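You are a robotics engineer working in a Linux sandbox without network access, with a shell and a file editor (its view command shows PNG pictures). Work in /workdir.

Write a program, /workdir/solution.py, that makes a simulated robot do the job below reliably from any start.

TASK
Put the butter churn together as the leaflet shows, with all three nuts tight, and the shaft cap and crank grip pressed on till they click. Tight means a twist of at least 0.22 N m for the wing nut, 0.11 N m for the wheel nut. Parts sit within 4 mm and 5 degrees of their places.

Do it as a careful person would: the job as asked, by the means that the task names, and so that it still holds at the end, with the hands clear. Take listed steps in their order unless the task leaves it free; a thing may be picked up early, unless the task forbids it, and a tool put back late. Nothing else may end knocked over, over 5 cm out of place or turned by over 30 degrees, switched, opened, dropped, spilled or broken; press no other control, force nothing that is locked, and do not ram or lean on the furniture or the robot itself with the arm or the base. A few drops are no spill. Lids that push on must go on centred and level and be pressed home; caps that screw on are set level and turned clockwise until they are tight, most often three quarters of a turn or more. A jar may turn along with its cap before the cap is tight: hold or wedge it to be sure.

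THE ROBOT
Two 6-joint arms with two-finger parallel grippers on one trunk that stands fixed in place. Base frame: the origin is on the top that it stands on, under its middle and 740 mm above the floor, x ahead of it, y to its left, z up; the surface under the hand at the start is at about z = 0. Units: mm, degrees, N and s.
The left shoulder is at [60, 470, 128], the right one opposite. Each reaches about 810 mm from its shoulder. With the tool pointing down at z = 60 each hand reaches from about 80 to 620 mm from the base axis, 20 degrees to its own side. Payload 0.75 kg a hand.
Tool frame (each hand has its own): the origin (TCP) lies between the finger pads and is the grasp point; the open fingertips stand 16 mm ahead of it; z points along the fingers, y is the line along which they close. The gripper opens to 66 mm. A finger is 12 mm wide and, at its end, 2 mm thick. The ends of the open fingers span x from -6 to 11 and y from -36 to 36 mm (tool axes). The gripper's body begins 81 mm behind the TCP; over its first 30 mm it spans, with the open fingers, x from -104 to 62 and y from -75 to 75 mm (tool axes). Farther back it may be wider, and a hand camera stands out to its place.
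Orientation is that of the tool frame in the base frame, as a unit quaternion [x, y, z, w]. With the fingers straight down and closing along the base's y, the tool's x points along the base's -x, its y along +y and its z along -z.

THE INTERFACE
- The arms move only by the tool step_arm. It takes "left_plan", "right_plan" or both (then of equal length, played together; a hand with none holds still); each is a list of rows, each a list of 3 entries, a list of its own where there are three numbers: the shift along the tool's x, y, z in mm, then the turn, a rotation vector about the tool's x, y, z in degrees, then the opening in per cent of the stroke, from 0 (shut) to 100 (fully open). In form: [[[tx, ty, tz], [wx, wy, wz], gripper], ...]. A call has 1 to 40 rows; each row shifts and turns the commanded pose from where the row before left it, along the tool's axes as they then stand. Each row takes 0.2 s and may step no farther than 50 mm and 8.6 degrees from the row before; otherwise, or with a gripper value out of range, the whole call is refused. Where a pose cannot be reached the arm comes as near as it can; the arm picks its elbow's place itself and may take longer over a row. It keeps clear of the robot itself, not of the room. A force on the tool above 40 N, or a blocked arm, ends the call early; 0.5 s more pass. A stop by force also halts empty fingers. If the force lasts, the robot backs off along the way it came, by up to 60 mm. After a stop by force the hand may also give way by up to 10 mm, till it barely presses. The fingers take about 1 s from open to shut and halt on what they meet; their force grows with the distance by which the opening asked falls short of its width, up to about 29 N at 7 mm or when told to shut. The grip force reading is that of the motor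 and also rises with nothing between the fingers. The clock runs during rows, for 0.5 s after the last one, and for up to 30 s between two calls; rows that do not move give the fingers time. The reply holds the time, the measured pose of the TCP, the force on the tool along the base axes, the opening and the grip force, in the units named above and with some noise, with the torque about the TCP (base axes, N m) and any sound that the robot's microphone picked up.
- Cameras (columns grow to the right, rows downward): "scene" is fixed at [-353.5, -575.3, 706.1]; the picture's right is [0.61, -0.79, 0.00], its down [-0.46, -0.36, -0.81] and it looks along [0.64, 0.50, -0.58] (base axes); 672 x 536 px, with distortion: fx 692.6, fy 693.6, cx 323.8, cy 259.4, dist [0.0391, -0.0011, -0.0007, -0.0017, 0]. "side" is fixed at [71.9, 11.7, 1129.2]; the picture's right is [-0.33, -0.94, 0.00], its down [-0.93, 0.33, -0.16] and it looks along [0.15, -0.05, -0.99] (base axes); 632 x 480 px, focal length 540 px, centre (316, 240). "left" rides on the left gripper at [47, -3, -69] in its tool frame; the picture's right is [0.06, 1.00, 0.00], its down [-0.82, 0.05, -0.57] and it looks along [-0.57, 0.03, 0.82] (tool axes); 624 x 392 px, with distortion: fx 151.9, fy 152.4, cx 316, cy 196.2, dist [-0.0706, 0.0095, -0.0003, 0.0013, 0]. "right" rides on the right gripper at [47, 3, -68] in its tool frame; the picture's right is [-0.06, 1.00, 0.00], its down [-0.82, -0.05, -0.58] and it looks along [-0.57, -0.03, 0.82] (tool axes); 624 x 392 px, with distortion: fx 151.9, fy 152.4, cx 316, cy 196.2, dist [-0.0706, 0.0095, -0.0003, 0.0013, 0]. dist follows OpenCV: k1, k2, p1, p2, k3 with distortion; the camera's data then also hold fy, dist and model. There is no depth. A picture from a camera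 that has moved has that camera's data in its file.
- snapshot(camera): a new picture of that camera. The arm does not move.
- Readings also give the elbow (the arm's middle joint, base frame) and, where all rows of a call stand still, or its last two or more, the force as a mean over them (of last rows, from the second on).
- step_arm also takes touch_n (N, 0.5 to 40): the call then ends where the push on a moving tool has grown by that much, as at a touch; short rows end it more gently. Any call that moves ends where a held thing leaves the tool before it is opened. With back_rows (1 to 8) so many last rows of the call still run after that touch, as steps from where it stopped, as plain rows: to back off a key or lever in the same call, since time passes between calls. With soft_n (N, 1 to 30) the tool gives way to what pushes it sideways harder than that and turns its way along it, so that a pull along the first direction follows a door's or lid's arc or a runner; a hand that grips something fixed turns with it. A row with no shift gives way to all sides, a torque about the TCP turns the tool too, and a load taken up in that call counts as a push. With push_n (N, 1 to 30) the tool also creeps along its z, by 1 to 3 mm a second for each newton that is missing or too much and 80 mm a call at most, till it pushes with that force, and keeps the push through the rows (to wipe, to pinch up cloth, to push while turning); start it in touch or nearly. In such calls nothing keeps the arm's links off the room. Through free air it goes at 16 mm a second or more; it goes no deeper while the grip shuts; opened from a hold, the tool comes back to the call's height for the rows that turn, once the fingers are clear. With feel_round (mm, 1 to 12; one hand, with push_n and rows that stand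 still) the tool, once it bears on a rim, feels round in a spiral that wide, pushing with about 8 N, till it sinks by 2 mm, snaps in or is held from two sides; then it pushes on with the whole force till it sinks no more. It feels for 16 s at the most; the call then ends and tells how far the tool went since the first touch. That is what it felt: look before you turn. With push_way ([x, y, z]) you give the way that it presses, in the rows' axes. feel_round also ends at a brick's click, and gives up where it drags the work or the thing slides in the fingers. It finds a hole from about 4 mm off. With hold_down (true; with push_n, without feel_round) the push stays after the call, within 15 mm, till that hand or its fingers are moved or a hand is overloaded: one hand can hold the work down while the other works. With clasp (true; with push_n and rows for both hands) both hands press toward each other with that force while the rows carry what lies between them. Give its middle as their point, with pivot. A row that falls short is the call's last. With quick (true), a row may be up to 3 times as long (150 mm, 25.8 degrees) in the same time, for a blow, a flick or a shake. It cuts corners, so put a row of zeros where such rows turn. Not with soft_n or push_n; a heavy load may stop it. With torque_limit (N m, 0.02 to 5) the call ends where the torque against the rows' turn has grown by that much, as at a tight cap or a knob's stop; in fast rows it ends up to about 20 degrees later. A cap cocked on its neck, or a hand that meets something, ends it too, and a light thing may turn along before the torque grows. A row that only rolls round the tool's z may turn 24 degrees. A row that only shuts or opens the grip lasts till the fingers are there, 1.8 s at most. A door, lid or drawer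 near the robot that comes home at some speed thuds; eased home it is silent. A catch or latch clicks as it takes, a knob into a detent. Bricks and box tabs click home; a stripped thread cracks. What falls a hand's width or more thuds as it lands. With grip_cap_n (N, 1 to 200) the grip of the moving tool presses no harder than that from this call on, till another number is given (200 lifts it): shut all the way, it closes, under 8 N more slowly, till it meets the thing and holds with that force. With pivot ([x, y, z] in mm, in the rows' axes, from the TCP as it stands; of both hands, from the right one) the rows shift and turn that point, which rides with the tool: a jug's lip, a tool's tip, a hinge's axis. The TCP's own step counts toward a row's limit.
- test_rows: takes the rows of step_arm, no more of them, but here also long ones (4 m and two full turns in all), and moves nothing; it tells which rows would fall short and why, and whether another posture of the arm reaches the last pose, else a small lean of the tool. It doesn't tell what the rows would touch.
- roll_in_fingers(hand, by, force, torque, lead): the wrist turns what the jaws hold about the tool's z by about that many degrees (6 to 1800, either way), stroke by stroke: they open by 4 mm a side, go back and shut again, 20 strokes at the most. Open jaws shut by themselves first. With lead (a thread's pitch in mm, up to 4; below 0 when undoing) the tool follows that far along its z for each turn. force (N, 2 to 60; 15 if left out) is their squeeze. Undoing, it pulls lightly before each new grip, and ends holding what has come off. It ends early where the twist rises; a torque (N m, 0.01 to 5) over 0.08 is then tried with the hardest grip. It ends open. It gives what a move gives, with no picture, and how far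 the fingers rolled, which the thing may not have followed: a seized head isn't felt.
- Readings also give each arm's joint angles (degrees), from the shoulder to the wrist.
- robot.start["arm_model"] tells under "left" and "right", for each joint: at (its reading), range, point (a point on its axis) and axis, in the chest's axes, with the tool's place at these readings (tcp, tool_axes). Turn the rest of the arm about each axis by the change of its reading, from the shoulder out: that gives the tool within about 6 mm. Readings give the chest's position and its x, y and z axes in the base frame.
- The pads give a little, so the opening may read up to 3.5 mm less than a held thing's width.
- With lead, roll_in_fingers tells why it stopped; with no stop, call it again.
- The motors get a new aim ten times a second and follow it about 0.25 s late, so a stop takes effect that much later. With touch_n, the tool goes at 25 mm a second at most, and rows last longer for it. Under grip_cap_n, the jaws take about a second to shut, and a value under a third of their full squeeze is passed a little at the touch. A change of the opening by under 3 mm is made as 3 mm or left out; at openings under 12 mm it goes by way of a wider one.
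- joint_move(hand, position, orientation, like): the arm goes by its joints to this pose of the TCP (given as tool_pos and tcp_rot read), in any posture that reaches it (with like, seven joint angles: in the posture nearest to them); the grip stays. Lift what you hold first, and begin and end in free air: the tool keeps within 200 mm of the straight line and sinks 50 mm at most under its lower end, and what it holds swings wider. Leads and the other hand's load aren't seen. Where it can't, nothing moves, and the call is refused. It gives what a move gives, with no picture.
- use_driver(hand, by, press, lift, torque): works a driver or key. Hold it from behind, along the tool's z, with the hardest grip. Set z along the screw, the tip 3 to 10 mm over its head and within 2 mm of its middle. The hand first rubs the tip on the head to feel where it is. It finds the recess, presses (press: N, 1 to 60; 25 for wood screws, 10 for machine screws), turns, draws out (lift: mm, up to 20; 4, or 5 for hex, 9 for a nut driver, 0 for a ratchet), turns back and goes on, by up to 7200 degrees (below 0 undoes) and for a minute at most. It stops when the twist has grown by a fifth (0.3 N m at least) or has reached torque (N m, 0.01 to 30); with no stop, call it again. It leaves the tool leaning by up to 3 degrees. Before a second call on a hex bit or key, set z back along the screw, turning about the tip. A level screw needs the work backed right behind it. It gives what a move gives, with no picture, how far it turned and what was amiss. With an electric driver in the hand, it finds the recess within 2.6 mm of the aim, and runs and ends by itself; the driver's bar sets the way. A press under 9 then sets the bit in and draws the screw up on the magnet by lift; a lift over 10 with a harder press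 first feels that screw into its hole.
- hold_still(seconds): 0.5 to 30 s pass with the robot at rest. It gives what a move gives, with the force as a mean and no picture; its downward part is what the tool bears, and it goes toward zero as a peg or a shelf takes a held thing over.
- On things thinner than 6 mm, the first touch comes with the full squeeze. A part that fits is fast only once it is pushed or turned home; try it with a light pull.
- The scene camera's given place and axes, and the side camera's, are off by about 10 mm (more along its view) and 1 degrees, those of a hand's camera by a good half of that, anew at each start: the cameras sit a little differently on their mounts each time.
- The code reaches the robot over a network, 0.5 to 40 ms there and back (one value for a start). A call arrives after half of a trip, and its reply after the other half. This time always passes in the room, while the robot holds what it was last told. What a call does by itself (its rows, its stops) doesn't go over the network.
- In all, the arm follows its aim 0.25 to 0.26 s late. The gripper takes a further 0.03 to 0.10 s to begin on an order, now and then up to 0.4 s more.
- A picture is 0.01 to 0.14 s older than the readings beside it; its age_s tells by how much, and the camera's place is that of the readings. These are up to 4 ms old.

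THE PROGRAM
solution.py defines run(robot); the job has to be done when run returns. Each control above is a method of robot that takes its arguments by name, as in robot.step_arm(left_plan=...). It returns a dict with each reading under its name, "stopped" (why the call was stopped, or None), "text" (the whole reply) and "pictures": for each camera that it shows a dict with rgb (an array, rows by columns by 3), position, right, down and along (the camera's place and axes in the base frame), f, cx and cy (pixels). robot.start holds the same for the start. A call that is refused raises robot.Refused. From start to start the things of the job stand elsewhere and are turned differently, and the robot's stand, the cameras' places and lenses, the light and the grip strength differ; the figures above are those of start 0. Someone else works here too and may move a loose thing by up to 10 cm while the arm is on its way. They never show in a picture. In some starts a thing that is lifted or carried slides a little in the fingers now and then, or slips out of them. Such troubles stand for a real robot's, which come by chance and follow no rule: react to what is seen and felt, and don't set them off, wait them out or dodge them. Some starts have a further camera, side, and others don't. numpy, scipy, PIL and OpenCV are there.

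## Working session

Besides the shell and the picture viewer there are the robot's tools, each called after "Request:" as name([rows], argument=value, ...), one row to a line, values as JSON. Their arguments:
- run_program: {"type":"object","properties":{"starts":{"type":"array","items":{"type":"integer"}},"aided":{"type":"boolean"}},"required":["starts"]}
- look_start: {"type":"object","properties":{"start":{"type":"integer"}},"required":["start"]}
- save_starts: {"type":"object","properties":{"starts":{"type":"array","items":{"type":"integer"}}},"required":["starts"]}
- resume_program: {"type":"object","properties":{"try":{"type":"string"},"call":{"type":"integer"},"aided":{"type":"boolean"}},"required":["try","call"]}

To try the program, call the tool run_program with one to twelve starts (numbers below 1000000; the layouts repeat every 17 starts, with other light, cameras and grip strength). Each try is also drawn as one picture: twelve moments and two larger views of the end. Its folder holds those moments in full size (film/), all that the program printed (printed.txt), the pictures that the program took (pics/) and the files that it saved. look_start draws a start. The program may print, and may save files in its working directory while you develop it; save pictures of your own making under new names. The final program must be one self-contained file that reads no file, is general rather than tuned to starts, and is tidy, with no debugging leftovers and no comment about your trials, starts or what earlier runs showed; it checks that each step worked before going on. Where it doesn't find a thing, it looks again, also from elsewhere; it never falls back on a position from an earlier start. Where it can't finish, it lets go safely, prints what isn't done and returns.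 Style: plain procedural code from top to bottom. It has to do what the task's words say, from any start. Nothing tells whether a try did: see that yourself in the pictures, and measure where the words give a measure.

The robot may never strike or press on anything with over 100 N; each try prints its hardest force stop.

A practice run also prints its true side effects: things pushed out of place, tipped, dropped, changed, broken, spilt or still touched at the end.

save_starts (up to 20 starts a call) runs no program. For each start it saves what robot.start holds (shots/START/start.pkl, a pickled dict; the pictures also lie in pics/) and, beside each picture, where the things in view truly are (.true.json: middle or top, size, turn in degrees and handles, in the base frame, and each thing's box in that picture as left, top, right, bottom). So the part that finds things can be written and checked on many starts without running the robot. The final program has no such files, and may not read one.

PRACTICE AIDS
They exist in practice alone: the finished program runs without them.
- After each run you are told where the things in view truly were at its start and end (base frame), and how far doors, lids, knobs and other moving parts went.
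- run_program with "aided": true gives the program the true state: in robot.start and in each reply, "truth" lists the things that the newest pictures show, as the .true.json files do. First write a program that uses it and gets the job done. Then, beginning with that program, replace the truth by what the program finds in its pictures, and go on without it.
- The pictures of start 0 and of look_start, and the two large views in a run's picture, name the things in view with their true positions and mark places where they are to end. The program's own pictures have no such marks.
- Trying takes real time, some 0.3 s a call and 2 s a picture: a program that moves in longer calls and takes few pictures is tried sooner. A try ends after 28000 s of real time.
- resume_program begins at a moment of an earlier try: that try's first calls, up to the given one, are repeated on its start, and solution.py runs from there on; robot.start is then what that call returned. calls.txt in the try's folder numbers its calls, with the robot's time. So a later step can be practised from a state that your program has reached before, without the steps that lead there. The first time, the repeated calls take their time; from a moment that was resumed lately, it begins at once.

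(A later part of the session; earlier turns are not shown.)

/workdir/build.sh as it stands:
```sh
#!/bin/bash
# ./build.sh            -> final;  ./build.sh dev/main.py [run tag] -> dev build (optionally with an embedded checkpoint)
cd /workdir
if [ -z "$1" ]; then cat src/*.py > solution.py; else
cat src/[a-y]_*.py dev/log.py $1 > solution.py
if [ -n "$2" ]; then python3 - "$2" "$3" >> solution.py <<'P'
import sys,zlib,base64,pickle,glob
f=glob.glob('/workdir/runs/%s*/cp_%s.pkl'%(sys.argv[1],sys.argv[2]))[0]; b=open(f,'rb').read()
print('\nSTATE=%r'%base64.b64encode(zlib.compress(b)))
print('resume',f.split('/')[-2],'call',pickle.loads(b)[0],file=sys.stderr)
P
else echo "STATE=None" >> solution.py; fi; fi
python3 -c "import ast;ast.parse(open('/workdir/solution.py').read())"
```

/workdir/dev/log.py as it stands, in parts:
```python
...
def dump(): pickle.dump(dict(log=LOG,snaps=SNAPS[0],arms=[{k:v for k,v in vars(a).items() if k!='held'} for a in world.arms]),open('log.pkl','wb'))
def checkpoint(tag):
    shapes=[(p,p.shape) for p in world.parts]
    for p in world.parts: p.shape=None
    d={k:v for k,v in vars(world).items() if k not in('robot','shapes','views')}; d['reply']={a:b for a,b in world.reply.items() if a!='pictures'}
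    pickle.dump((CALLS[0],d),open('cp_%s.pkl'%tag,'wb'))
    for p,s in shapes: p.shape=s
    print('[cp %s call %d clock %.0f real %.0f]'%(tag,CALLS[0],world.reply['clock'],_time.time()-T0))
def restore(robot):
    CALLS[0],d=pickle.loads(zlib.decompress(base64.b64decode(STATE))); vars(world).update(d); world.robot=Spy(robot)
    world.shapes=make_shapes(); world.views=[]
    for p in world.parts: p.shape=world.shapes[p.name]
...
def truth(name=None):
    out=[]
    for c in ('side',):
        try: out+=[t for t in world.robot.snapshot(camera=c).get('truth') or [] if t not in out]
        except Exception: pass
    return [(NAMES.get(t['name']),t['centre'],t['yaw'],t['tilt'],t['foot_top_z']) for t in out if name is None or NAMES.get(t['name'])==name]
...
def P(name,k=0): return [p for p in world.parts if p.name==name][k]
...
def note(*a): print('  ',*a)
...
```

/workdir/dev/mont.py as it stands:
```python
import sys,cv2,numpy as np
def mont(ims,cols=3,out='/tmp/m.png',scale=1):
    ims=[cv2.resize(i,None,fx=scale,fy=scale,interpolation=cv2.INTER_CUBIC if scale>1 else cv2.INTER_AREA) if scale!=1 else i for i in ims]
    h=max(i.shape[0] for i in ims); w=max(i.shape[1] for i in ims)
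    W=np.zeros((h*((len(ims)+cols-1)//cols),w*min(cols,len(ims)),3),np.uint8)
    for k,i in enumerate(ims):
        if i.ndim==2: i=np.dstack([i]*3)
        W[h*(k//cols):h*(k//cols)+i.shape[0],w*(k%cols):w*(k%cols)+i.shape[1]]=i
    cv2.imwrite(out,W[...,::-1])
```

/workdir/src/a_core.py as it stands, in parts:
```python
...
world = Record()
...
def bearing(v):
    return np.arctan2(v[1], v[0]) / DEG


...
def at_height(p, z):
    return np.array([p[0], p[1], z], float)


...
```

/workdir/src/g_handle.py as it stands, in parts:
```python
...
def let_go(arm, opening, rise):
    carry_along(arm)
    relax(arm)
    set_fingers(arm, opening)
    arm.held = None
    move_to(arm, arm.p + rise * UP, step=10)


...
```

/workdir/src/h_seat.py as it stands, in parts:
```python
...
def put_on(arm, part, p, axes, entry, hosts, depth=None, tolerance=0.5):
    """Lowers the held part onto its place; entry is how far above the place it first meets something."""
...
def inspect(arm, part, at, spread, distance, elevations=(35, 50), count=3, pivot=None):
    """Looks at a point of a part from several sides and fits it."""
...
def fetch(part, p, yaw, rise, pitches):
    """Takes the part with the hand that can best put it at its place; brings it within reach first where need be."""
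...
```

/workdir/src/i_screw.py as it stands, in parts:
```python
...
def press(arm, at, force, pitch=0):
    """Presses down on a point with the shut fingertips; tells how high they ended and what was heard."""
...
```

```bash
cd /workdir && cat src/g_handle.py src/h_seat.py
```

```text
# ---------------------------------------------------------------- taking parts and setting them down

# How each upright part is taken: radius and height of the point between the pads, the lowest level for the
# fingertips, the width there, and the bearings of the closing line.
ALL_ROUND = range(0, 180, 15)
GRIPS = {
    "jar": (50.5, 97, 82, 3, range(0, 360, 15)),
    "shaft": (0, 124, 110, 7, ALL_ROUND),
    "paddle": (27, 23, 15, 6, range(0, 360, 90)),
    "seal": (49.2, 12, 3, 11.6, range(0, 360, 15)),
    "lid": (0, 21, 16, 24, ALL_ROUND),
    "wing nut": (0, 9, 5, 15.6, [90]),
    "cork": (0, 19, 13, 26, ALL_ROUND),
    "pinion": (0, 6, 2.5, 26.5, [0]),
    "cap": (0, 8, 3, 16, ALL_ROUND),
    "spacer": (0, 7, 2.5, 19, ALL_ROUND),
    "wheel": (0, 15, 11.5, 22, ALL_ROUND),
    "wheel nut": (0, 16, 5, 22.6, np.arange(22.5, 180, 45)),
    "grip": (0, 39, 28, 20.6, ALL_ROUND),
}
# For a part on its side: the height along its axis at which it is taken, and the width there.
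LYING_GRIPS = {"wing nut": (15.5, 36), "grip": (38, 20.6)}


def upright(part):
    return part.axes[2, 2] > 0.9


def grasps(part, pitches, rolls=(0,)):
    """The ways to take a part: pose of the tool, the point between the pads and the part's width there."""
    if upright(part):
        radius, height, floor, width, bearings = GRIPS[part.name]
        own = bearing(part.axes[:, 0])
        spots = [(part.p + part.axes @ polar(radius, b, height), own + b + 90 * (part.name == "paddle")) for b in bearings]
        floor += part.p[2]
    else:
        height, width = LYING_GRIPS[part.name]
        spots, floor = [(part.p + height * part.axes[:, 2], bearing(part.axes[:, 2]) + 90)], 1.5
    for point, closing in spots:
        for yaw in (closing + 90, closing - 90):
            for pitch in pitches:
                for roll in rolls:
                    axes = facing(yaw, pitch) @ rot_x(roll)
                    tip = floor + 5 * abs(axes[2, 0]) + (width / 2 + 2) * abs(axes[2, 1])
                    beyond = max((point[2] - tip) / -axes[2, 2], 2.5)
                    p = point + axes @ [-PAD, 0, beyond - 16]
                    yield Record(p=p, axes=axes, point=point, width=width, opening=width + 16, pitch=pitch, roll=roll,
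                                 rise=max(part.p[2] + (part.shape.balls @ np.r_[part.axes[2], 1]).max() - tip, 0) + 16,
                                 in_hand=(part.p - p) @ axes, in_hand_axes=axes.T @ part.axes)


def strain_of_pose(arm, p, axes, rise, opening, balls, margin):
    """How awkward it is to come down to a pose from above; None if it cannot be done."""
    if not (within_reach(arm, p, axes, 598) and within_reach(arm, p + rise * UP, axes, 598)):
        return None
    q = joints_for(arm, p, axes)
    gap = min(clearance(arm, q, balls, opening), clearance(arm, joints_for(arm, p + rise * UP, axes), balls, opening))
    if gap < margin:
        return None
    stretch = norm(p - WRIST * axes[:, 2] - arm.shoulder)
    return 0.05 * abs(q[5]) + 0.1 * abs(q[3]) + 0.5 * max(stretch - 575, 0) + 1.5 * max(14 - gap, 0)


def pegs(part):
    """The balls of a part's axle or pin, which the hand must keep off."""
    balls = part.shape.balls
    return balls[(part.name in ("lid", "wheel")) & (balls[:, 2] > 15) & (norm(balls[:, :2]) > 20)]


def ranked_grasps(arm, part, pitches, rolls=(0,)):
    balls, ranked = np.vstack([things(but=part), moved(pegs(part), part.p, part.axes)]), []
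    for grasp in grasps(part, pitches, rolls):
        cost = strain_of_pose(arm, grasp.p, grasp.axes, grasp.rise, grasp.opening, balls, 3)
        if cost is not None:
            grasp.cost = cost + 0.6 * abs(abs(grasp.pitch) - min(np.abs(pitches))) + 2 * abs(grasp.roll)
            ranked.append(grasp)
    return sorted(ranked, key=lambda grasp: grasp.cost)


def holding_pose(hold, p, axes):
    """The tool's pose that puts a held part at this pose."""
    tool = axes @ hold.in_hand_axes.T
    return p - tool @ hold.in_hand, tool


def neighbours(part, within=130):
    return [other for other in world.parts if other is not part and other.found and norm((other.p - part.p)[:2]) < within]


def refit(part, views, spread=3.0, search=True):
    """Fits a part that rests on the table to some views; gives the support."""
    yaw = 2 * spread if part.shape.period or not upright(part) else 0
    pivot = part.p + part.axes[:, 2] * (part.shape.height - 10) / 2
    part.p, part.axes, support = fit(views, part.shape, part.p, part.axes, [spread, spread, 0, 0, 0, yaw], neighbours(part),
                                     pivot, search=search)
    return support


def carry_along(arm):
    """Updates the held part's pose from the tool's."""
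    part = arm.held
    part.p, part.axes = arm.p + arm.axes @ part.in_hand, arm.axes @ part.in_hand_axes


def take(arm, part, grasp):
    """Takes a part from the table with the grasp, as it lies now, and lifts it a little."""
    set_fingers(arm, grasp.opening)
    p, axes = holding_pose(grasp, part.p, part.axes)
    travel(arm, p + (grasp.rise + 10) * UP, axes)
    views = [look(arm)]
    refit(part, views)
    p, axes = holding_pose(grasp, part.p, part.axes)
    settle(arm, p + grasp.rise * UP, axes, 0.9, tries=3)
    shift(arm, p - arm.p, step=8)
    if abs(p[2] - arm.p[2]) > 1.2:
        shift(arm, (p[2] - arm.p[2]) * UP)
    note('at grasp', (arm.p - p) @ axes)
    part.support = refit(part, views + [look(arm)], 1.5)
    set_fingers(arm, 0)
    note('opening', arm.opening, world.reply[arm.name + '_grip_force'])
    arm.held = part
    part.in_hand, part.in_hand_axes = (part.p - arm.p) @ arm.axes, arm.axes.T @ part.axes
    part.pinch = (grasp.point - grasp.p) @ grasp.axes
    part.in_hand[1] = grasp.in_hand[1]
    move_to(arm, arm.p + 30 * UP, step=8)
    measure_hold(arm, look(arm))


def measure_hold(arm, view, spread=(1.5, 1.5, 0.3, 1.5, 2, 3)):
    part = arm.held
    p, axes = view.p + view.axes @ part.in_hand, view.axes @ part.in_hand_axes
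    spread = np.array(spread) * [1, 1, 1, 1, 1, part.shape.period > 0 or part.name in ("jar", "seal")]
    pinch = view.p + view.axes @ part.pinch
    fits = [fit([view], part.shape, p, axes, spread, (), pinch, view.axes)]
    if fits[0][2] < 0.85 * part.support:
        fits.append(fit([view], part.shape, p, axes, spread * [2, 1, 10, 2, 4, 4], (), pinch, view.axes))
    p, axes, support = fits[-1] if fits[-1][2] > fits[0][2] + 0.04 else fits[0]
    part.in_hand, part.in_hand_axes = (p - view.p) @ view.axes, view.axes.T @ axes
    carry_along(arm)
    return support


def relax(arm):
    """Takes the strain out of the arm where it stands."""
    drive(arm, [arm.q - sag(arm.q)], 4)


def let_go(arm, opening, rise):
    carry_along(arm)
    relax(arm)
    set_fingers(arm, opening)
    arm.held = None
    move_to(arm, arm.p + rise * UP, step=10)


def footprint(part):
    return moved(part.shape.balls, part.p, part.axes) * [1, 1, 0, 1]


def room_at(spots, but, keep_off):
    """The distance from each spot of the table to the nearest thing."""
    balls = np.vstack([footprint(part) for part in world.parts if part.found and part is not but] + list(keep_off)
                      + [TRUNK[TRUNK[:, 2] < 120] + [0, 0, 0, 25], world.leaflet_balls + [0, 0, 0, 25]])
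    return np.array([(norm(balls[:, :2] - spot[:2]) - balls[:, 3]).min() for spot in spots])


def set_down_poses(part, grasp, spot):
    """Poses of a held part on the table at a spot: upright, if it stands or is held so that it can be stood up."""
    axes = part.axes
    if not upright(part) and abs(grasp.pitch) > 35 and grasp.axes[:, 2] @ at_height(axes[:, 2], 0) < 0:
        way = np.cross(axes[:, 2], UP)
        axes = rot(way / norm(way) * min(np.arccos(axes[2, 2]) / DEG, abs(grasp.pitch) + 46)) @ axes
        spot = spot + 7.6 * norm(axes[:2, 2]) * UP
    else:
        spot = spot + part.p[2] * UP
    return [(spot, rot_z(yaw) @ axes) for yaw in range(0, 360, 20)]


def plan_shifting(part, suits, keep_off=()):
    """An arm, a grasp and a free spot to which a part can be brought so that it suits there."""
    spots = MAP[::8, ::8].reshape(-1, 3).astype(float)
    reaches = np.array([norm((spots - arm.shoulder)[:, :2]) for arm in world.arms])
    spots = spots[(reaches.min(0) > 240) & (reaches.min(0) < 540) & (sample(world.table, map_pixels(spots)) > 0.99)]
    spare = room_at(spots, part, keep_off) - (part.shape.radius if upright(part) else part.shape.height - 10)
    order = np.argsort(0.15 * norm(spots - part.p) - np.minimum(spare, 55))
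    spots = [spot for spot in spots[order][spare[order] > 14] if suits(spot, None)]
    pitches = (0, 15, -15, 30, -30) if upright(part) else (0, 20, -20, 39, -39)
    choices = [(grasp.cost, n, arm, grasp) for arm in world.arms
               for n, grasp in enumerate(ranked_grasps(arm, part, pitches, (0, 7, -7)))]
    choices.sort(key=lambda c: (not upright(set_down_part(part, *set_down_poses(part, c[3], spots[0])[0])), c[0]))
    balls, tried = things(but=part), {}
    for _, _, arm, grasp in choices:
        kind = arm.name, grasp.pitch, grasp.roll, round(grasp.in_hand_axes[0, 2])
        tried[kind] = tried.get(kind, 0) + 1
        if tried[kind] > 2:
            continue
        for spot in [spot for spot in spots if norm((spot - arm.shoulder)[:2]) < 585 + 3 * abs(grasp.pitch)][:25]:
            poses = [(strain_of_pose(arm, *holding_pose(grasp, p, axes), grasp.rise + 10, grasp.opening, balls, 4), n, p, axes)
                     for n, (p, axes) in enumerate(set_down_poses(part, grasp, spot))]
            for _, _, p, axes in sorted(pose for pose in poses if pose[0] is not None)[:4]:
                if suits(spot, set_down_part(part, p, axes)):
                    return arm, grasp, p, axes
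    return None


def set_down_part(part, p, axes):
    """The part as it will rest once it is let go at this pose."""
    if axes[2, 2] > 0.9:
        p, axes = at_height(p, 0), rot_z(bearing(axes[:, 0]))
    return Record(**{**vars(part), "p": p, "axes": axes, "stands_for": part})


def shift_part(part, arm, grasp, p, axes):
    take(arm, part, grasp)
    tool = holding_pose(grasp, p, axes)[1]
    tool_p = p - tool @ part.in_hand
    travel(arm, tool_p + 24 * UP, tool)
    settle(arm, tool_p + 14 * UP, tool, 2, tries=1)
    shift(arm, (tool_p[2] - arm.p[2] - 2) * UP)
    note('set down', arm.p - tool_p, arm.force)
    let_go(arm, grasp.opening, grasp.rise + 10)
    rest = set_down_part(part, p, axes)
    part.p, part.axes = at_height(part.p, rest.p[2]), rest.axes
    return refit(part, [look(arm)], 4)


def pull_base(arm, base, length):
    """Draws the base toward the arm's shoulder by its nearer stud."""
    stud = min((base.p + base.axes @ [side * STUD, 0, 85] for side in (1, -1)), key=lambda p: norm(p - arm.shoulder))
    out = bearing(stud - arm.shoulder)
    pitch = next(a for a in range(0, 40, 5) if within_reach(arm, stud + 90 * UP, facing(out, a), 592))
    axes = facing(out, pitch)
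    set_fingers(arm, 30)
    travel(arm, stud + 100 * UP, axes)
    settle(arm, stud + 90 * UP, axes, 1.5, tries=2)
    move_to(arm, stud)
    set_fingers(arm, 0)
    start = arm.p
    for _ in range(12):
        left = length - norm((arm.p - start)[:2])
        if left < 6:
            break
        shift(arm, polar(-min(left, 25), out) + (start[2] - arm.p[2]) * UP, step=5)
        note('pull', arm.p - start, arm.force, arm.aim - arm.q, truth('base'))
    relax(arm)
    set_fingers(arm, 30)
    base.p = base.p + at_height(arm.p - start, 0)
    move_to(arm, arm.p + 95 * UP)


# ---------------------------------------------------------------- putting a part in its place

def named(name):
    return next(part for part in world.parts if part.name == name)


def seat_poses(part, yaw):
    """The turns at which a part fits, when it fits at this yaw."""
    period = part.shape.period or 15
    return [rot_z(yaw + k * period) for k in range(int(360 / period))]


def plan_fitting(arm, part, p, yaw, rise, pitches=(0,)):
    """A grasp, and the part's axes in its place, that suit both ends of the way."""
    balls, best = things(but=part), None
    for grasp in ranked_grasps(arm, part, pitches):
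        if best and best[0] < grasp.cost + 2:
            break
        if part.name == "paddle" and grasp.in_hand[0] < 0:
            continue
        for axes in seat_poses(part, yaw):
            cost = strain_of_pose(arm, *holding_pose(grasp, p, axes), rise, grasp.opening, balls, 0.5)
            if cost is not None and (best is None or cost + grasp.cost < best[0]):
                best = cost + grasp.cost, grasp, axes
    return best and (best[0], arm, *best[1:])


def gauge(view, parts):
    """Shifts a view's camera so that parts of known pose line up in it."""
    tracks = [track for part in parts for track in edge_tracks([view], part.shape, part.p, part.axes,
                                                               neighbours(part), part.p, np.eye(3))]
    total = np.zeros(3)
    if tracks:
        for reach in (3, 2, 2):
            moved_tracks = [(s, pixels + motion[:, :, :3] @ total, n, motion) for s, pixels, n, motion in tracks]
            misfit, weight, change = edge_misfits(moved_tracks, reach)
            a, step = change[:, :3], np.zeros(3)
            for _ in range(3):
                w = weight / (1 + ((misfit - a @ step) / 0.6) ** 2) / 1.5 ** 2
                step = np.linalg.solve(a.T @ (a * w[:, None]) + np.diag([0.5, 0.5, 8.0]), a.T @ (w * misfit) - total * [0.5, 0.5, 8.0])
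            total += step
    return total


def put_on(arm, part, p, axes, entry, hosts, depth=None, tolerance=0.5):
    """Lowers the held part onto its place; entry is how far above the place it first meets something."""
    hover = (entry + 5) * UP
    travel(arm, *holding_pose(part, p + hover + 10 * UP, axes))
    for attempt in range(4):
        tool_p, tool = holding_pose(part, p + hover, axes)
        settle(arm, tool_p, tool, 1.5, part.in_hand, tries=2)
        view = look(arm)
        measure_hold(arm, view)
        slip = gauge(view, hosts)
        tool_p, tool = holding_pose(part, p + at_height(slip, 0) + hover, axes)
        miss = settle(arm, tool_p, tool, tolerance, part.in_hand)
        carry_along(arm)
        note('gauge', slip, 'miss', miss, 'part', part.p - p, truth(part.name))
        shift(arm, (p[2] + max(entry - 7, -3) - part.p[2]) * UP)
        carry_along(arm)
        note('entered', part.p - p, entry, arm.force)
        if part.p[2] - p[2] < max(entry - 3, 1.5):
            break
        move_to(arm, arm.p + 12 * UP)
    else:
        raise Trouble("the %s does not go on" % part.name)
    shift(arm, (p[2] + (depth or -3) - part.p[2]) * UP, step=6)
    carry_along(arm)
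    note('down', part.p - p, arm.force, truth(part.name))


def inspect(arm, part, at, spread, distance, elevations=(35, 50), count=3, pivot=None):
    """Looks at a point of a part from several sides and fits it."""
    target = part.p + part.axes @ at
    home = bearing(arm.shoulder - target)
    views = [look_from(arm, target, home + side + np.array([0, 20, -20]), elevations, [distance, 1.3 * distance])
             for side in ((-45, 45), (-70, 0, 70))[count - 2]]
    views = [view for view in views if view]
    part.p, part.axes, support = fit(views, part.shape, part.p, part.axes, spread, neighbours(part), pivot)
    return views, support


def fetch(part, p, yaw, rise, pitches):
    """Takes the part with the hand that can best put it at its place; brings it within reach first where need be."""
    for _ in range(3):
        plans = [plan for arm in world.arms for plan in [upright(part) and plan_fitting(arm, part, p, yaw, rise, pitches)] if plan]
        if plans:
            _, arm, grasp, axes = min(plans, key=lambda plan: plan[0])
            note('fetch', part.name, arm.name, grasp.pitch)
            make_way(arm)
            take(arm, part, grasp)
            return arm, grasp, axes
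        worker = min(world.arms, key=lambda arm: norm(arm.shoulder - p))

        def suits(spot, rest):
            if rest is None:
                return norm((spot - worker.shoulder)[:2]) < 560
            return not upright(rest) or plan_fitting(worker, rest, p, yaw, rise)

        plan = plan_shifting(part, suits)
        if not plan:
            break
        note('shift', part.name, plan[0].name, plan[1].pitch, plan[1].roll, plan[2])
        make_way(plan[0])
        shift_part(part, *plan)
    raise Trouble("the %s cannot be taken" % part.name)


def make_way(arm):
    for other in world.arms:
        if other is not arm and norm(other.p - other.shoulder - polar(250, 0, 130)) > 40:
            park(other)
```

```bash
cd /workdir && cat src/i_screw.py dev/log.py; for m in 5 6 7 9 11 13; do echo "#### m$m"; cat dev/m$m.py; done; echo; cat dev/off.py dev/sf.py dev/t19.py
```

```text
# ---------------------------------------------------------------- screwing

def wind(arm, grasp, nut, angle, lead, pace, **options):
    """Takes the hand clockwise round the nut's axis, pace degrees a row, sinking by lead a turn; gives the angle made."""
    count, roll = int(abs(angle) / pace) + 1, arm.q[5]
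    joints = np.array([joints_for(arm, *holding_pose(grasp, nut.p - lead * a / 360 * UP, rot_z(-a) @ nut.axes))
                       for a in np.linspace(0, angle, count + 1)])
    joints[:, 5] = np.unwrap(joints[:, 5], period=360)
    stopped = drive(arm, arm.aim + joints[1:] - joints[0], still=1, **options)
    return arm.q[5] - roll, stopped


def turn_nut(arm, grasp, nut, angle, lead, pace, **options):
    made, stopped = wind(arm, grasp, nut, angle, lead, pace, **options)
    nut.p, nut.axes = nut.p - lead * made / 360 * UP, rot_z(-made) @ nut.axes
    return made, stopped


def close_on_nut(arm, nut, grasp):
    """Lines the open fingers up with a nut on its thread, by sight, and shuts them on it."""
    nut.p, nut.axes, support = fit([look(arm)], nut.shape, nut.p, nut.axes, [2, 2, 0.2, 0, 0, min(nut.shape.period / 3, 35)])
    p, axes = holding_pose(grasp, nut.p, nut.axes)
    for _ in range(3):
        turn = rot_vector(axes @ arm.axes.T)
        if norm(p - arm.p) < 1.7 and norm(turn) < 4:
            break
        shift(arm, p - arm.p, turn, still=int(norm(turn) > 8))
    set_fingers(arm, 0)
    note('afresh', arm.opening, '%.1f' % arm.q[5], (nut.p - arm.p) @ arm.axes, rot_vector(axes @ arm.axes.T), '%.2f' % support, _, nut.p)


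def grip_afresh(arm, nut, grasp):
    set_fingers(arm, 2 * nut.shape.radius + 7)
    back = (arm.q[5] + 150) // nut.shape.period * nut.shape.period
    wind(arm, grasp, nut, -back, 0, 7)
    nut.axes = rot_z(back) @ nut.axes
    close_on_nut(arm, nut, grasp)


def twist(arm):
    return world.reply[arm.name + "_moment"][2]


def screw(arm, nut, grasp, lead, most, tight):
    """Turns a nut on by so many degrees at most; tells whether the twist has grown by tight."""
    total, idle = 0, [0.14]
    while total < most - 10:
        if arm.q[5] > 110:
            grip_afresh(arm, nut, grasp)
        made, stopped = turn_nut(arm, grasp, nut, min(150 - arm.q[5], most - total), lead, 7 if total < 1400 else 4.8,
                                 torque_limit=0.5 * tight)
        total += made
        note('stroke %.0f' % total, stopped, twist(arm))
        if not stopped:
            idle.append(twist(arm))
            continue
        for _ in range(30):
            if arm.q[5] > 160:
                grip_afresh(arm, nut, grasp)
            turn_nut(arm, grasp, nut, 4, lead, 4)
            note('  ', twist(arm), arm.opening)
            if twist(arm) > np.median(idle) + tight:
                return True
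    return False


def reach_for_nut(arm, nut):
    grasp = min(ranked_grasps(arm, nut, [0]), key=lambda grasp: joints_for(arm, grasp.p, grasp.axes)[5])
    set_fingers(arm, 2 * nut.shape.radius + 7)
    travel(arm, grasp.p + 30 * UP, grasp.axes)
    move_to(arm, grasp.p, grasp.axes, 8)
    close_on_nut(arm, nut, grasp)
    return grasp


def leave_nut(arm, nut):
    relax(arm)
    set_fingers(arm, 2 * nut.shape.radius + 7)
    move_to(arm, arm.p + 40 * UP)


def press(arm, at, force, pitch=0):
    """Presses down on a point with the shut fingertips; tells how high they ended and what was heard."""
    set_fingers(arm, 0)
    balls = obstacles(arm)
    poses = [(at - axes @ [PAD, 0, 16], axes) for yaw in range(0, 360, 15) for axes in [facing(yaw, pitch)]]
    costs = [strain_of_pose(arm, p + 14 * UP, axes, 10, 0, balls, -5) for p, axes in poses]
    p, axes = min((cost + 0.1 * norm(rot_vector(axes @ arm.axes.T)), n, p, axes)
                  for n, (cost, (p, axes)) in enumerate(zip(costs, poses)) if cost is not None)[2:]
    travel(arm, p + 16 * UP, axes)
    settle(arm, p + 6 * UP, axes, 1.0, tries=3)
    shift(arm, -7 * UP)
    for share in np.arange(1, 7) / 6:
        drive(arm, [arm.aim + strain(arm, -force / 6 * UP, at)], still=2)
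        note('press %.0f' % (share * force), arm.p - p, arm.force, heard())
    relax(arm)
    move_to(arm, p + 25 * UP, axes, 8)
import pickle,time as _time,zlib,base64,traceback
LOG=[]; CALLS=[0]; SNAPS=[0]; T0=_time.time()
np.set_printoptions(precision=2,suppress=True,linewidth=200)
class Spy:
    def __init__(s,r): s.r=r; s.start=r.start; s.Refused=r.Refused
    def __getattr__(s,n):
        f=getattr(s.r,n)
        def g(**k):
            CALLS[0]+=1; SNAPS[0]+=n=='snapshot'; return f(**k)
        return g
def keep(tag,**k):
    k['tag']=tag; k['call']=CALLS[0]; k['reply']={a:b for a,b in world.reply.items() if a!='pictures'}; LOG.append(k)
def packview(v):
    d={a:(b.name if a=='arm' else b) for a,b in vars(v).items() if a in('arm','q','matrix','dist','opening')}
    d['snap']=getattr(v,'snap',None); d['errors']=v.arm.errors.copy(); return d
def keepview(tag,v,**k): keep(tag,view=packview(v),errors=v.arm.errors.copy(),**k)
def dump(): pickle.dump(dict(log=LOG,snaps=SNAPS[0],arms=[{k:v for k,v in vars(a).items() if k!='held'} for a in world.arms]),open('log.pkl','wb'))
def checkpoint(tag):
    shapes=[(p,p.shape) for p in world.parts]
    for p in world.parts: p.shape=None
    d={k:v for k,v in vars(world).items() if k not in('robot','shapes','views')}; d['reply']={a:b for a,b in world.reply.items() if a!='pictures'}
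    pickle.dump((CALLS[0],d),open('cp_%s.pkl'%tag,'wb'))
    for p,s in shapes: p.shape=s
    print('[cp %s call %d clock %.0f real %.0f]'%(tag,CALLS[0],world.reply['clock'],_time.time()-T0))
def restore(robot):
    CALLS[0],d=pickle.loads(zlib.decompress(base64.b64decode(STATE))); vars(world).update(d); world.robot=Spy(robot)
    world.shapes=make_shapes(); world.views=[]
    for p in world.parts: p.shape=world.shapes[p.name]
NAMES={'churn base':'base','churn jar':'jar','churn shaft':'shaft','churn paddle':'paddle','seal ring':'seal','churn lid':'lid','small pinion':'pinion','spacer bush':'spacer','crank wheel':'wheel','cork stopper':'cork','wing nut':'wing nut','shaft cap':'cap','wheel nut':'wheel nut','crank grip':'grip'}
def truth(name=None):
    out=[]
    for c in ('side',):
        try: out+=[t for t in world.robot.snapshot(camera=c).get('truth') or [] if t not in out]
        except Exception: pass
    return [(NAMES.get(t['name']),t['centre'],t['yaw'],t['tilt'],t['foot_top_z']) for t in out if name is None or NAMES.get(t['name'])==name]
def truth_parts():
    world.shapes=make_shapes(); world.parts=[]
    for t in world.robot.start['truth']:
        if t['name'] not in NAMES: continue
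        n=NAMES[t['name']]; c=np.array(t['centre'],float); A=rot_z(t['yaw']); p=at_height(c,4 if n=='shaft' else 0)
        if n=='wing nut': A=A@rot_x(90); p=c-A@[0,0,10]
        if n=='grip': A=A@rot_z(180)@rot_y(86); p=c-A@[0,0,24]
        if n=='lid': p=p-A@[0,3.5,0]
        world.parts.append(Record(name=n,found=True,p=p,axes=A,shape=world.shapes[n]))
        if n=='shaft': world.parts.append(Record(name='holder',found=True,p=at_height(p,0),axes=np.eye(3),shape=world.shapes['holder']))
    x0=[p for p in world.parts if p.name=='shaft'][0].p[0]+110
    world.leaflet_balls=np.vstack([rod((x0+0.5*z+10,-220,z),(x0+0.5*z+10,280,z),20) for z in range(0,301,25)])
def P(name,k=0): return [p for p in world.parts if p.name==name][k]
def dev_calibrate():
    L,R=world.arms; rng=np.random.default_rng(0); V=[]
    park=lambda a:travel(a,at_height(a.shoulder+polar(250,0),260),facing(0))
    for a in world.arms: reset_aim(a)
    park(R)
    for a in world.arms:
        s=1 if a is L else -1
        for k in range(16):
            for _ in range(200):
                az=-s*rng.uniform(-5,75); p=at_height(a.shoulder+polar(rng.uniform(260,520),az),rng.uniform(130,260))
                ax=rot_z(az)@rot_x(rng.uniform(-20,20)*(k%3==0))@rot_z(-az)@facing(az*.5+rng.uniform(-90,90),rng.uniform(-15,15)*(k%2))
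                if within_reach(a,p,ax) and clearance(a,joints_for(a,p,ax),obstacles(a))>35: break
            travel(a,p,ax); v=look(a); find_table(v); V.append(v); keepview('cal',v,aim=a.aim)
        park(a)
    print(calibrate(V,((16,1),(10,2),(4,4))),L.errors,R.errors)

_look=look
def look(arm):
    v=_look(arm); v.snap=SNAPS[0]; return v
_fit=fit
def fit(views,shape,p,axes,spread,others=(),pivot=None,basis=np.eye(3),search=True):
    r=_fit(views,shape,p,axes,spread,others,pivot,basis,search)
    LOG.append(dict(tag='fit',call=CALLS[0],name=[k for k,s in world.shapes.items() if s is shape][0],views=[packview(v) for v in views],p0=p,axes0=axes,spread=spread,pivot=pivot,basis=basis,others=[(o.name,o.p,o.axes) for o in others],out=r))
    if VERBOSE: print('   fit#%d %s n%d'%(sum(e['tag']=='fit' for e in LOG)-1,LOG[-1]['name'],len(views)),r[0],'d',r[0]-p,rot_vector(r[1]@axes.T),'s %.2f'%r[2])
    return r
VERBOSE=True
def note(*a): print('  ',*a)
def M(arm): return np.array(world.reply[arm.name+'_moment'])
def heard(): return [l for l in world.reply['text'].split('\n') if any(w in l.lower() for w in('sound','hear','click','crack','microph'))]
#### m5
def run(robot):
  try:
    restore(robot); L,R=world.arms; rb=world.robot
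    b=P('base'); j=L.held
    seat=b.p+10*UP; balls=obstacles(L)
    c=[(strain_of_pose(L,*holding_pose(j,seat,A),30,20,balls,.5),A) for A in seat_poses(j,0)]; A=min([x for x in c if x[0] is not None],key=lambda x:x[0])[1]
    put_on(L,j,seat,A,5.5,[b],tolerance=1); let_go(L,20,45)
    inspect(L,j,[0,0,60],[2,2,1,0,0,0],190,(55,65),2); note(truth('jar')); checkpoint('jar')
    s=P('shaft'); seat=j.p+6.5*UP
    g,A=plan_fitting(L,s,seat,0,130); take(L,s,g); note(truth('shaft')); checkpoint('shaft_up')
    put_on(L,s,seat,A,25,[j],depth=-4); let_go(L,25,60)
    inspect(L,s,[0,0,135],[0,0,2,2,2,20],100,(15,30),3); note(truth('shaft'))
    checkpoint('shaft')
  finally: dump()
#### m6
def run(robot):
  try:
    restore(robot); L,R=world.arms; rb=world.robot
    world.table=np.zeros(MAP.shape[:2],'f4'); world.table[(MAP[...,0]>40)&(MAP[...,0]<700)&(abs(MAP[...,1])<560)]=1
    b=P('base'); j=P('jar'); s=P('shaft'); PIT=(0,15,-15,30,-30)
    for k in (0,1):
        V,_=inspect(L,s,[0,0,125],[1,1,1,1,1,15],105,(20,35),3); top=s.p+s.axes@[0,0,158]; yaw=bearing(s.axes[:,0]); note(top,yaw,truth('shaft'))
        d=P('paddle',k); seat=at_height(top,46+30*k)
        arm,g,A=fetch(d,at_height(seat,103),yaw,90,PIT)
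        put_on(arm,d,seat,A,top[2]-seat[2],[s],depth=100-seat[2],tolerance=.7); let_go(arm,g.opening,70); d.p=seat; note(truth('paddle'),world.reply['text'][-200:])
        checkpoint('paddle%d'%k)
    d=P('seal'); seat=j.p+101*UP
    arm,g,A=fetch(d,seat,0,70,PIT); checkpoint('seal_up')
    put_on(arm,d,seat,A,11,[j,b],depth=-4,tolerance=.7); let_go(arm,g.opening,60); note(truth('seal'))
    checkpoint('seal')
  finally: dump()
#### m7
def run(robot):
  try:
    restore(robot); L,R=world.arms; rb=world.robot
    world.table[MAP[...,0]<110]=0; b=P("base"); j=P("jar"); s=P("shaft"); PIT=(0,15,-15,30,-30); e=P('seal'); e.p=j.p+101*UP; e.axes=np.eye(3)
    V,_=inspect(L,s,[0,0,135],[1,1,1,1,1,5],115,(25,40),3); top=s.p+s.axes@[0,0,158]; note(top,truth('shaft'))
    refit(b,V,1.5)
    d=P('lid'); yaw=bearing(b.axes[:,0]); yaw+=180*(b.axes[0,1]<0); seat=b.p+125*UP
    arm,g,A=fetch(d,seat,yaw,70,PIT); checkpoint('lid_up')
    hov=at_height(top,seat[2])
    put_on(arm,d,hov,A,top[2]-seat[2],[b,e],depth=29,tolerance=.5); checkpoint('lid_shaft')
    v=look(arm); measure_hold(arm,v); note(gauge(v,[b]),d.p-seat,rot_vector(d.axes@A.T))
    shift(arm,at_height(seat-d.p,0),rot_vector(A@d.axes.T)*UP); carry_along(d and arm); note(d.p-seat,rot_vector(d.axes@A.T))
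    for k in range(4):
        shift(arm,-8*UP); carry_along(arm); note(d.p-seat,rot_vector(d.axes@A.T),arm.force,truth('lid'))
    checkpoint('lid_down')
  finally: dump()
#### m9
def run(robot):
  try:
    restore(robot); L,R=world.arms; rb=world.robot
    b=P("base"); d=P('lid'); d.axes=rot_z(bearing(d.axes[:,0]))
    for k in (0,1):
        n=P('wing nut',k); print(n.p,n.axes)
        worker=L; p=d.p+d.axes@[STUD*(1-2*k),0,14]
        def suits(spot, rest):
            if rest is None:
                return norm((spot - worker.shoulder)[:2]) < 560
            return not upright(rest) or plan_fitting(worker, rest, p, 0, 30)
        for _ in range(3):
            t=_time.time(); plan=plan_shifting(n,suits)
            note('shift', plan[0].name, plan[1].pitch, plan[1].roll, plan[2],plan[3],_time.time()-t)
            make_way(plan[0]); s=shift_part(n,*plan); note(s,n.p,n.axes,truth('wing nut'))
            if upright(n): break
        checkpoint('nut%d_stood'%k)
  finally: dump()
#### m11
def down(arm,n,g,limit,fast=1500):
    total=0; n.p=at_height(n.p,146); n.axes=rot_z(bearing(n.axes[:,0]))
    while total<limit-5:
        made,stopped=turn_nut(arm,g,n,min(155-arm.q[5],limit-total),1.25,7 if total<fast else 3,torque_limit=.15); total+=made
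        note('%.0f'%total,stopped,world.reply['left_moment'],truth('wing nut'),truth('lid')[0][1:])
        if stopped: return True
        if total<limit-5: grip_afresh(arm,n,g)
def run(robot):
  try:
    restore(robot); L,R=world.arms; rb=world.robot
    b=P("base"); d=P('lid'); n0=P('wing nut',0); n0.p=np.array([183.,-14,0]); n0.axes=rot_z(109)
    for k in (0,1):
        p=b.p+b.axes@[STUD*(2*k-1),0,139]; n=P('wing nut',k)
        arm,g,A=fetch(n,p,0,30,(0,)); note(n.in_hand,g.in_hand)
        put_on(arm,n,p,A,12,[d,b],depth=5,tolerance=.5); checkpoint('nut%d_on'%k)
        down(arm,n,g,(1850,2600)[k])
        if k==0: arm.held=None; set_fingers(arm,g.opening); move_to(arm,arm.p+40*UP); checkpoint('nut0_down')
    checkpoint('nut_snug')
    for k in range(24):
        if arm.q[5]>165: grip_afresh(arm,n,g)
        turn_nut(arm,g,n,1.5,1.25,3); t=world.reply['text']
        note('%.1f %.2f'%(arm.q[5],(arm.aim-arm.q)[5]),world.reply['left_moment'],arm.opening,[l for l in t.split('\n') if 'sound' in l.lower() or 'hear' in l.lower()],(truth('wing nut')[-1][1:3],truth('base')[0][2]) if k%3==0 else '')
  finally: dump()
VERBOSE=False
#### m13
PIT=(0,15,-15,30,-30)
def follow_lid(V,sp=3):
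    d=P('lid'); p0,A0=d.p,d.axes; s=refit(d,V,sp); T=d.axes@A0.T
    for q in world.parts:
        if q is not d and q.name!='wing nut' and norm((q.p-p0)[:2])<80: q.p=d.p+T@(q.p-p0); q.axes=T@q.axes
    note('lid',d.p,bearing(d.axes[:,0]),s)
def run(robot):
  try:
    restore(robot); L,R=world.arms; rb=world.robot; arm=R
    b=P("base"); d=P('lid'); n=P('wing nut',1); s=P('shaft'); R.held=None
    leave_nut(R,n); g=reach_for_nut(R,n); note(screw(R,n,g,1.25,900,.45)); leave_nut(R,n)
    make_way(L); n=P('wing nut',0); g=reach_for_nut(L,n); note(screw(L,n,g,1.25,900,.45)); leave_nut(L,n)
    follow_lid([look(L)],4); note([t for t in truth() if t[0] in('base','wing nut','lid','shaft')]); checkpoint('nuts')
    c=P('cork'); seat=d.p+d.axes@[0,CORK_HOLE,3]
    arm,g,A=fetch(c,seat,0,30,PIT); put_on(arm,c,seat,A,11,[d],depth=-3,tolerance=.5); let_go(arm,g.opening,30); note(truth('cork'))
    checkpoint('cork_on')
    press(arm,at_height(seat,c.p[2]+25.3),24); note(truth('cork')); c.p=seat
    checkpoint('cork')
  finally: dump()
VERBOSE=False

"offline loader: exec the src files into this namespace"
import glob,pickle,sys,time,json
sys.path.insert(0,'/workdir/dev')
from mont import mont
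for _f in sorted(glob.glob('/workdir/src/[a-y]_*.py')): exec(compile(open(_f).read(),_f,'exec'))
np.set_printoptions(precision=2,suppress=True,linewidth=200)
def start(s): return pickle.load(open(f'/workdir/shots/{s}/start.pkl','rb'))
def boot(s): set_up(Record(start=start(s)))
def armof(h): return world.arms[HANDS.index(h)]
def load(path):
    d=pickle.load(open(f'/workdir/runs/{path}/log.pkl','rb')); set_up(Record(start=d['start']))
    for e in d['log']:
        if 'view' in e:
            v=Record(**e['view']); v.arm=armof(v.arm); v.arm.errors=e['errors']; place_camera(v); e['v']=v
    return d
def virt(v,c,half=30,n=300,up=UP):
    "virtual pinhole view looking at c; +-half mm at c"
    d=np.array(c,float)-v.eye; d/=norm(d)
    if abs(d@up)>0.97: up=-v.frame[:,1]*-1
    r=np.cross(d,up); r/=norm(r); dn=np.cross(d,r)
    g=np.linspace(-half,half,n); P=c+g[None,:,None]*r+g[:,None,None]*dn
    uv=project(v,P).astype('f4'); im=cv2.remap(v.rgb,uv,None,cv2.INTER_CUBIC)
    def to(X):
        X=np.array(X,float)-v.eye; t=norm(np.array(c)-v.eye)/(X@d)
        return np.stack([(X@r*t+half)/(2*half)*(n-1),(X@dn*t+half)/(2*half)*(n-1)],-1)
    return im,to
def gam(im,g=0.75): return (255*(im/255.)**g).astype('u1')
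def overlay(v,items,c,half,n=300,g=0.75):
    im,to=virt(v,c,half,n); im=gam(im,g).copy()
    for shape,p,axes in items:
        P,W=seen_edges(v,shape,p,axes)
        for u in to(P@axes.T+p):
            if 0<=u[0]<n-1 and 0<=u[1]<n-1: im[int(u[1]+.5),int(u[0]+.5)]=(0,255,255); im[int(u[1]+.5)-1,int(u[0]+.5)]=(0,0,255)
    return im
NAMES={'churn base':'base','churn jar':'jar','churn shaft':'shaft','churn paddle':'paddle','seal ring':'seal','churn lid':'lid','small pinion':'pinion','spacer bush':'spacer','crank wheel':'wheel','cork stopper':'cork','wing nut':'wing nut','shaft cap':'cap','wheel nut':'wheel nut','crank grip':'grip'}

import cv2 as _cv
def loadrun(prefix):
    f=sorted(glob.glob(f'/workdir/runs/{prefix}*/log.pkl'))[0]; d=pickle.load(open(f,'rb')); d['dir']=f[:-8]
    world.arms=[Record(**a) for a in d['arms']]; world.shapes=make_shapes()
    d['pics']=sorted(glob.glob(d['dir']+'/pics/*.png'),key=lambda n:int(n.split('/')[-1].split('_')[0]))[-d['snaps']:]
    d['fits']=[e for e in d['log'] if e['tag']=='fit']
    return d
def unpack(d,v):
    v=Record(**v); v.arm=armof(v.arm); place_camera(v,v.errors); f=d['pics'][v.snap-1]; assert v.arm.name in f,f
    v.rgb=_cv.imread(f)[...,::-1].copy(); return v
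def showfit(d,k,half=None,n=330,maxv=4,at=None):
    e=d['fits'][k]; s=world.shapes[e['name']]; p,A,sc=e['out']; c=p+A@np.array(at if at is not None else [0,0,(s.height-10)/2],float)
    if at is None and len(s.edges): c=p+A@((s.edges[:,:3].max(0)+s.edges[:,:3].min(0))/2)
    out=[]
    for v in e['views'][:maxv]:
        im=overlay(unpack(d,v),[(s,p,A)],c,half or 1.3*max(s.radius,np.ptp(s.edges[:,2])/2),n); _cv.putText(im,'%d %s %.2f'%(k,e['name'],sc),(3,12),0,.45,(255,255,0)); out.append(im)
    return out
from off import *
d=loadrun(sys.argv[1]); ims=[]
for a in sys.argv[2:]:
    a=a.split(':'); ims+=showfit(d,int(a[0]),float(a[1]) if len(a)>1 and a[1] else None,at=eval(a[2]) if len(a)>2 else None)
mont(ims,4)
from off import *
def things(s):
    T={}
    for f in glob.glob(f'/workdir/shots/{s}/pics/*.true.json'):
        d=json.load(open(f)); d=d if isinstance(d,list) else d.get('things',d)
        for t in d:
            if isinstance(t,dict) and t['name'] in NAMES:
                c=t.get('centre') or t.get('middle'); T[t['name'],tuple(c)]=(NAMES[t['name']],np.array(c,float),t['yaw'],max(t['size'][:2]) /2 if t['name']!='crank grip' else 24)
    return list(T.values())
if __name__=='__main__':
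  S=np.array([[60,470,0],[60,-470,0.]])
  for s in [0,1,19]+list(range(3,17)):
    T=things(s); b=[t for t in T if t[0]=='base'][0]; c=at_height(b[1],0); A=rot_z(b[2]); out=[]
    for r in(0,40,80):
        m=c+(S[1]-c)/norm(S[1]-c)*r; e=m+(S[0]-m)/norm(S[0]-m)*max(norm(S[0]-m)-465,0)
        path=np.vstack([np.linspace(c,m,10),np.linspace(m,e,20)]); hit=[]
        for n,p,y,rad in T:
            if n=='base': continue
            g=box_gap((at_height(p,0)-path)@A,(-95,-65,-1),(95,65,1)).min()-(22 if n=='shaft' else 65 if n=='lid' else rad)
            if g<12: hit.append(n+'%d'%g)
        out.append('%d:%s->%s'%(r,','.join(hit),e[:2].round()))
    print(s,len(T),' | '.join(out))
```

View /workdir/start0/pics/000_scene.png

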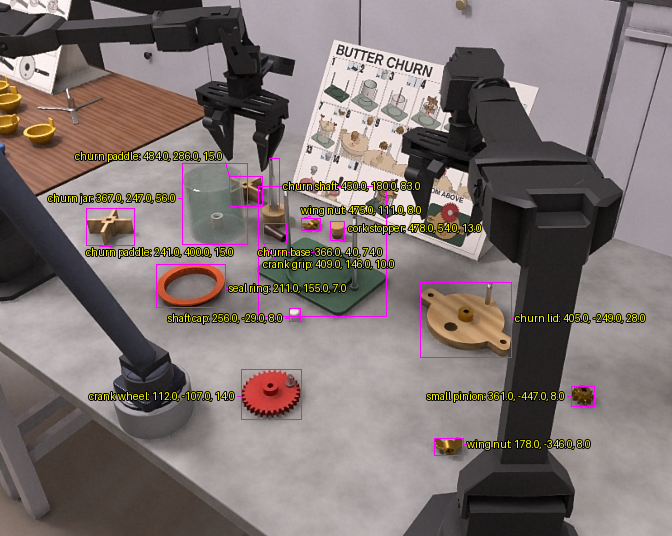

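```bash
cd /workdir && ls runs | tail -5; ls runs/028_start9 runs/028_start9/film; tail -30 runs/028_start9/printed.txt; cat start0/pics/000_side.json | head -40; cat dev/mont.py
```

```text
024_start9
025_start9
026_start9
027_start9
028_start9
runs/028_start9:
calls.txt
cp_cork.pkl
cp_cork_on.pkl
cp_nuts.pkl
film
film.png
log.pkl
pics
printed.txt
solution.py

runs/028_start9/film:
00_1122s.png
01_1122s.png
02_1185s.png
03_1185s.png
04_1185s.png
05_1248s.png
06_1248s.png
07_1315s.png
08_1315s.png
09_1315s.png
10_1317s.png
11_1317s.png
      0.45 14.7
      0.39 14.7
      0.41 14.7
      0.46 14.7
      0.44 14.7
   afresh 14.1 -30.5 [ 2.76 -0.83 20.99] [-0.07 -0.3  -0.23] 0.35 1 [298.13 133.45 137.99]
   stroke 255 stopped in row 3 (left hand): the torque grew by the amount asked; the commanded pose is now the measured one -0.11
      0.42 14.7
      0.54 14.7
      1.13 15.3
   True
   lid [314.43  63.72 125.13] -77.50630631628889 0.7123789842531506
   [('base', [313.0, 63.0, 74.0], -77.0, 0, [0.0, 148.0]), ('shaft', [313.0, 63.0, 96.0], -87.0, 1, [17.0, 175.0]), ('lid', [317.0, 64.0, 152.0], -77.0, 0, [125.0, 180.0]), ('wing nut', [297.0, 134.0, 149.0], -179.0, 0, [139.0, 159.0]), ('wing nut', [328.0, -7.0, 149.0], -83.0, 0, [139.0, 159.0])]
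[cp nuts call 825 clock 1254 real 131]
   fetch cork left 0
   at grasp [0.02 0.93 0.42]
   opening 24.1 33.1
   gauge [-0.28  0.05 -0.27] miss [ 0.12  0.36 -1.29] part [-0.16  0.41 14.71] [('cork', [282.0, 56.0, 156.0], -151.0, 1, [143.0, 169.0])]
   entered [-0.52  0.25  4.8 ] 11 [ 2.4 -4.4  2.3]
   down [-0.2   0.3  -0.69] [ 2.9 -3.8  4.9] [('cork', [282.0, 56.0, 141.0], -151.0, 0, [127.0, 154.0])]
   [('cork', [282.0, 56.0, 140.0], -151.0, 0, [127.0, 153.0])]
[cp cork_on call 851 clock 1300 real 154]
   press 4 [-0.55 -0.18  0.12] [-0.2  0.3  4.4] []
   press 8 [-0.64 -0.21  0.09] [ 2.8 -3.7 10.3] []
   press 12 [-0.62 -0.24  0.16] [ 0.5 -2.3 12.3] []
   press 16 [-0.7  -0.28  0.06] [-0.1 -0.2 15.1] []
   press 20 [-0.7  -0.31  0.11] [ 1.1 -4.  20.6] []
   press 24 [-0.68 -0.35  0.11] [-0.9 -1.4 22.5] []
   [('cork', [282.0, 56.0, 140.0], -151.0, 0, [127.0, 153.0])]
[cp cork call 864 clock 1317 real 166]
{"position": [71.9, 11.7, 1129.2], "right": [-0.3305, -0.9438, 0.0], "down": [-0.9321, 0.3264, -0.1568], "along": [0.148, -0.0518, -0.9876], "f": 540.0, "cx": 316.0, "cy": 240.0, "age_s": 0.128}import sys,cv2,numpy as np
def mont(ims,cols=3,out='/tmp/m.png',scale=1):
    ims=[cv2.resize(i,None,fx=scale,fy=scale,interpolation=cv2.INTER_CUBIC if scale>1 else cv2.INTER_AREA) if scale!=1 else i for i in ims]
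    h=max(i.shape[0] for i in ims); w=max(i.shape[1] for i in ims)
    W=np.zeros((h*((len(ims)+cols-1)//cols),w*min(cols,len(ims)),3),np.uint8)
    for k,i in enumerate(ims):
        if i.ndim==2: i=np.dstack([i]*3)
        W[h*(k//cols):h*(k//cols)+i.shape[0],w*(k%cols):w*(k%cols)+i.shape[1]]=i
    cv2.imwrite(out,W[...,::-1])
```

```bash
cd /workdir && cat > dev/m14.py <<'E'
PIT=(0,15,-15,30,-30)
def run(robot):
  try:
    restore(robot); L,R=world.arms; rb=world.robot
    b=P("base"); d=P('lid'); s=P('shaft'); n=P('pinion')
    print([(p.name,p.p) for p in world.parts])
    V,sup=inspect(L,s,[0,0,146],[1,1,0,1,1,20],85,(30,45),3); note(bearing(s.axes[:,0]),sup,truth('shaft'))
    top=s.p+s.axes@[0,0,158]; yaw=bearing(s.axes[:,0]); seat=at_height(top,153); note(top)
    n.shape.period=90
    arm,g,A=fetch(n,seat,yaw,30,PIT); checkpoint('pinion_up')
    put_on(arm,n,seat,A,22,[d,s],depth=-3,tolerance=.4); note(truth('pinion'),truth('shaft')); checkpoint('pinion_down')
    let_go(arm,g.opening,35); note(truth('pinion'),truth('shaft')); n.p=seat; checkpoint('pinion')
    c=P('cap'); seat=at_height(top,169)
    arm,g,A=fetch(c,seat,0,30,PIT)
    put_on(arm,c,seat,A,6,[d,n,s],depth=-3,tolerance=.4); note(truth('cap'),world.reply['text'][-300:]); checkpoint('cap_down')
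    let_go(arm,g.opening,25); note(truth('cap')); checkpoint('cap_on')
    press(arm,at_height(c.p,c.p[2]+14.2),30); note(truth('cap')); c.p=seat
    checkpoint('cap')
  finally: dump()
E
./build.sh dev/m14.py 028 cork
```

```text
resume 028_start9 call 864
```

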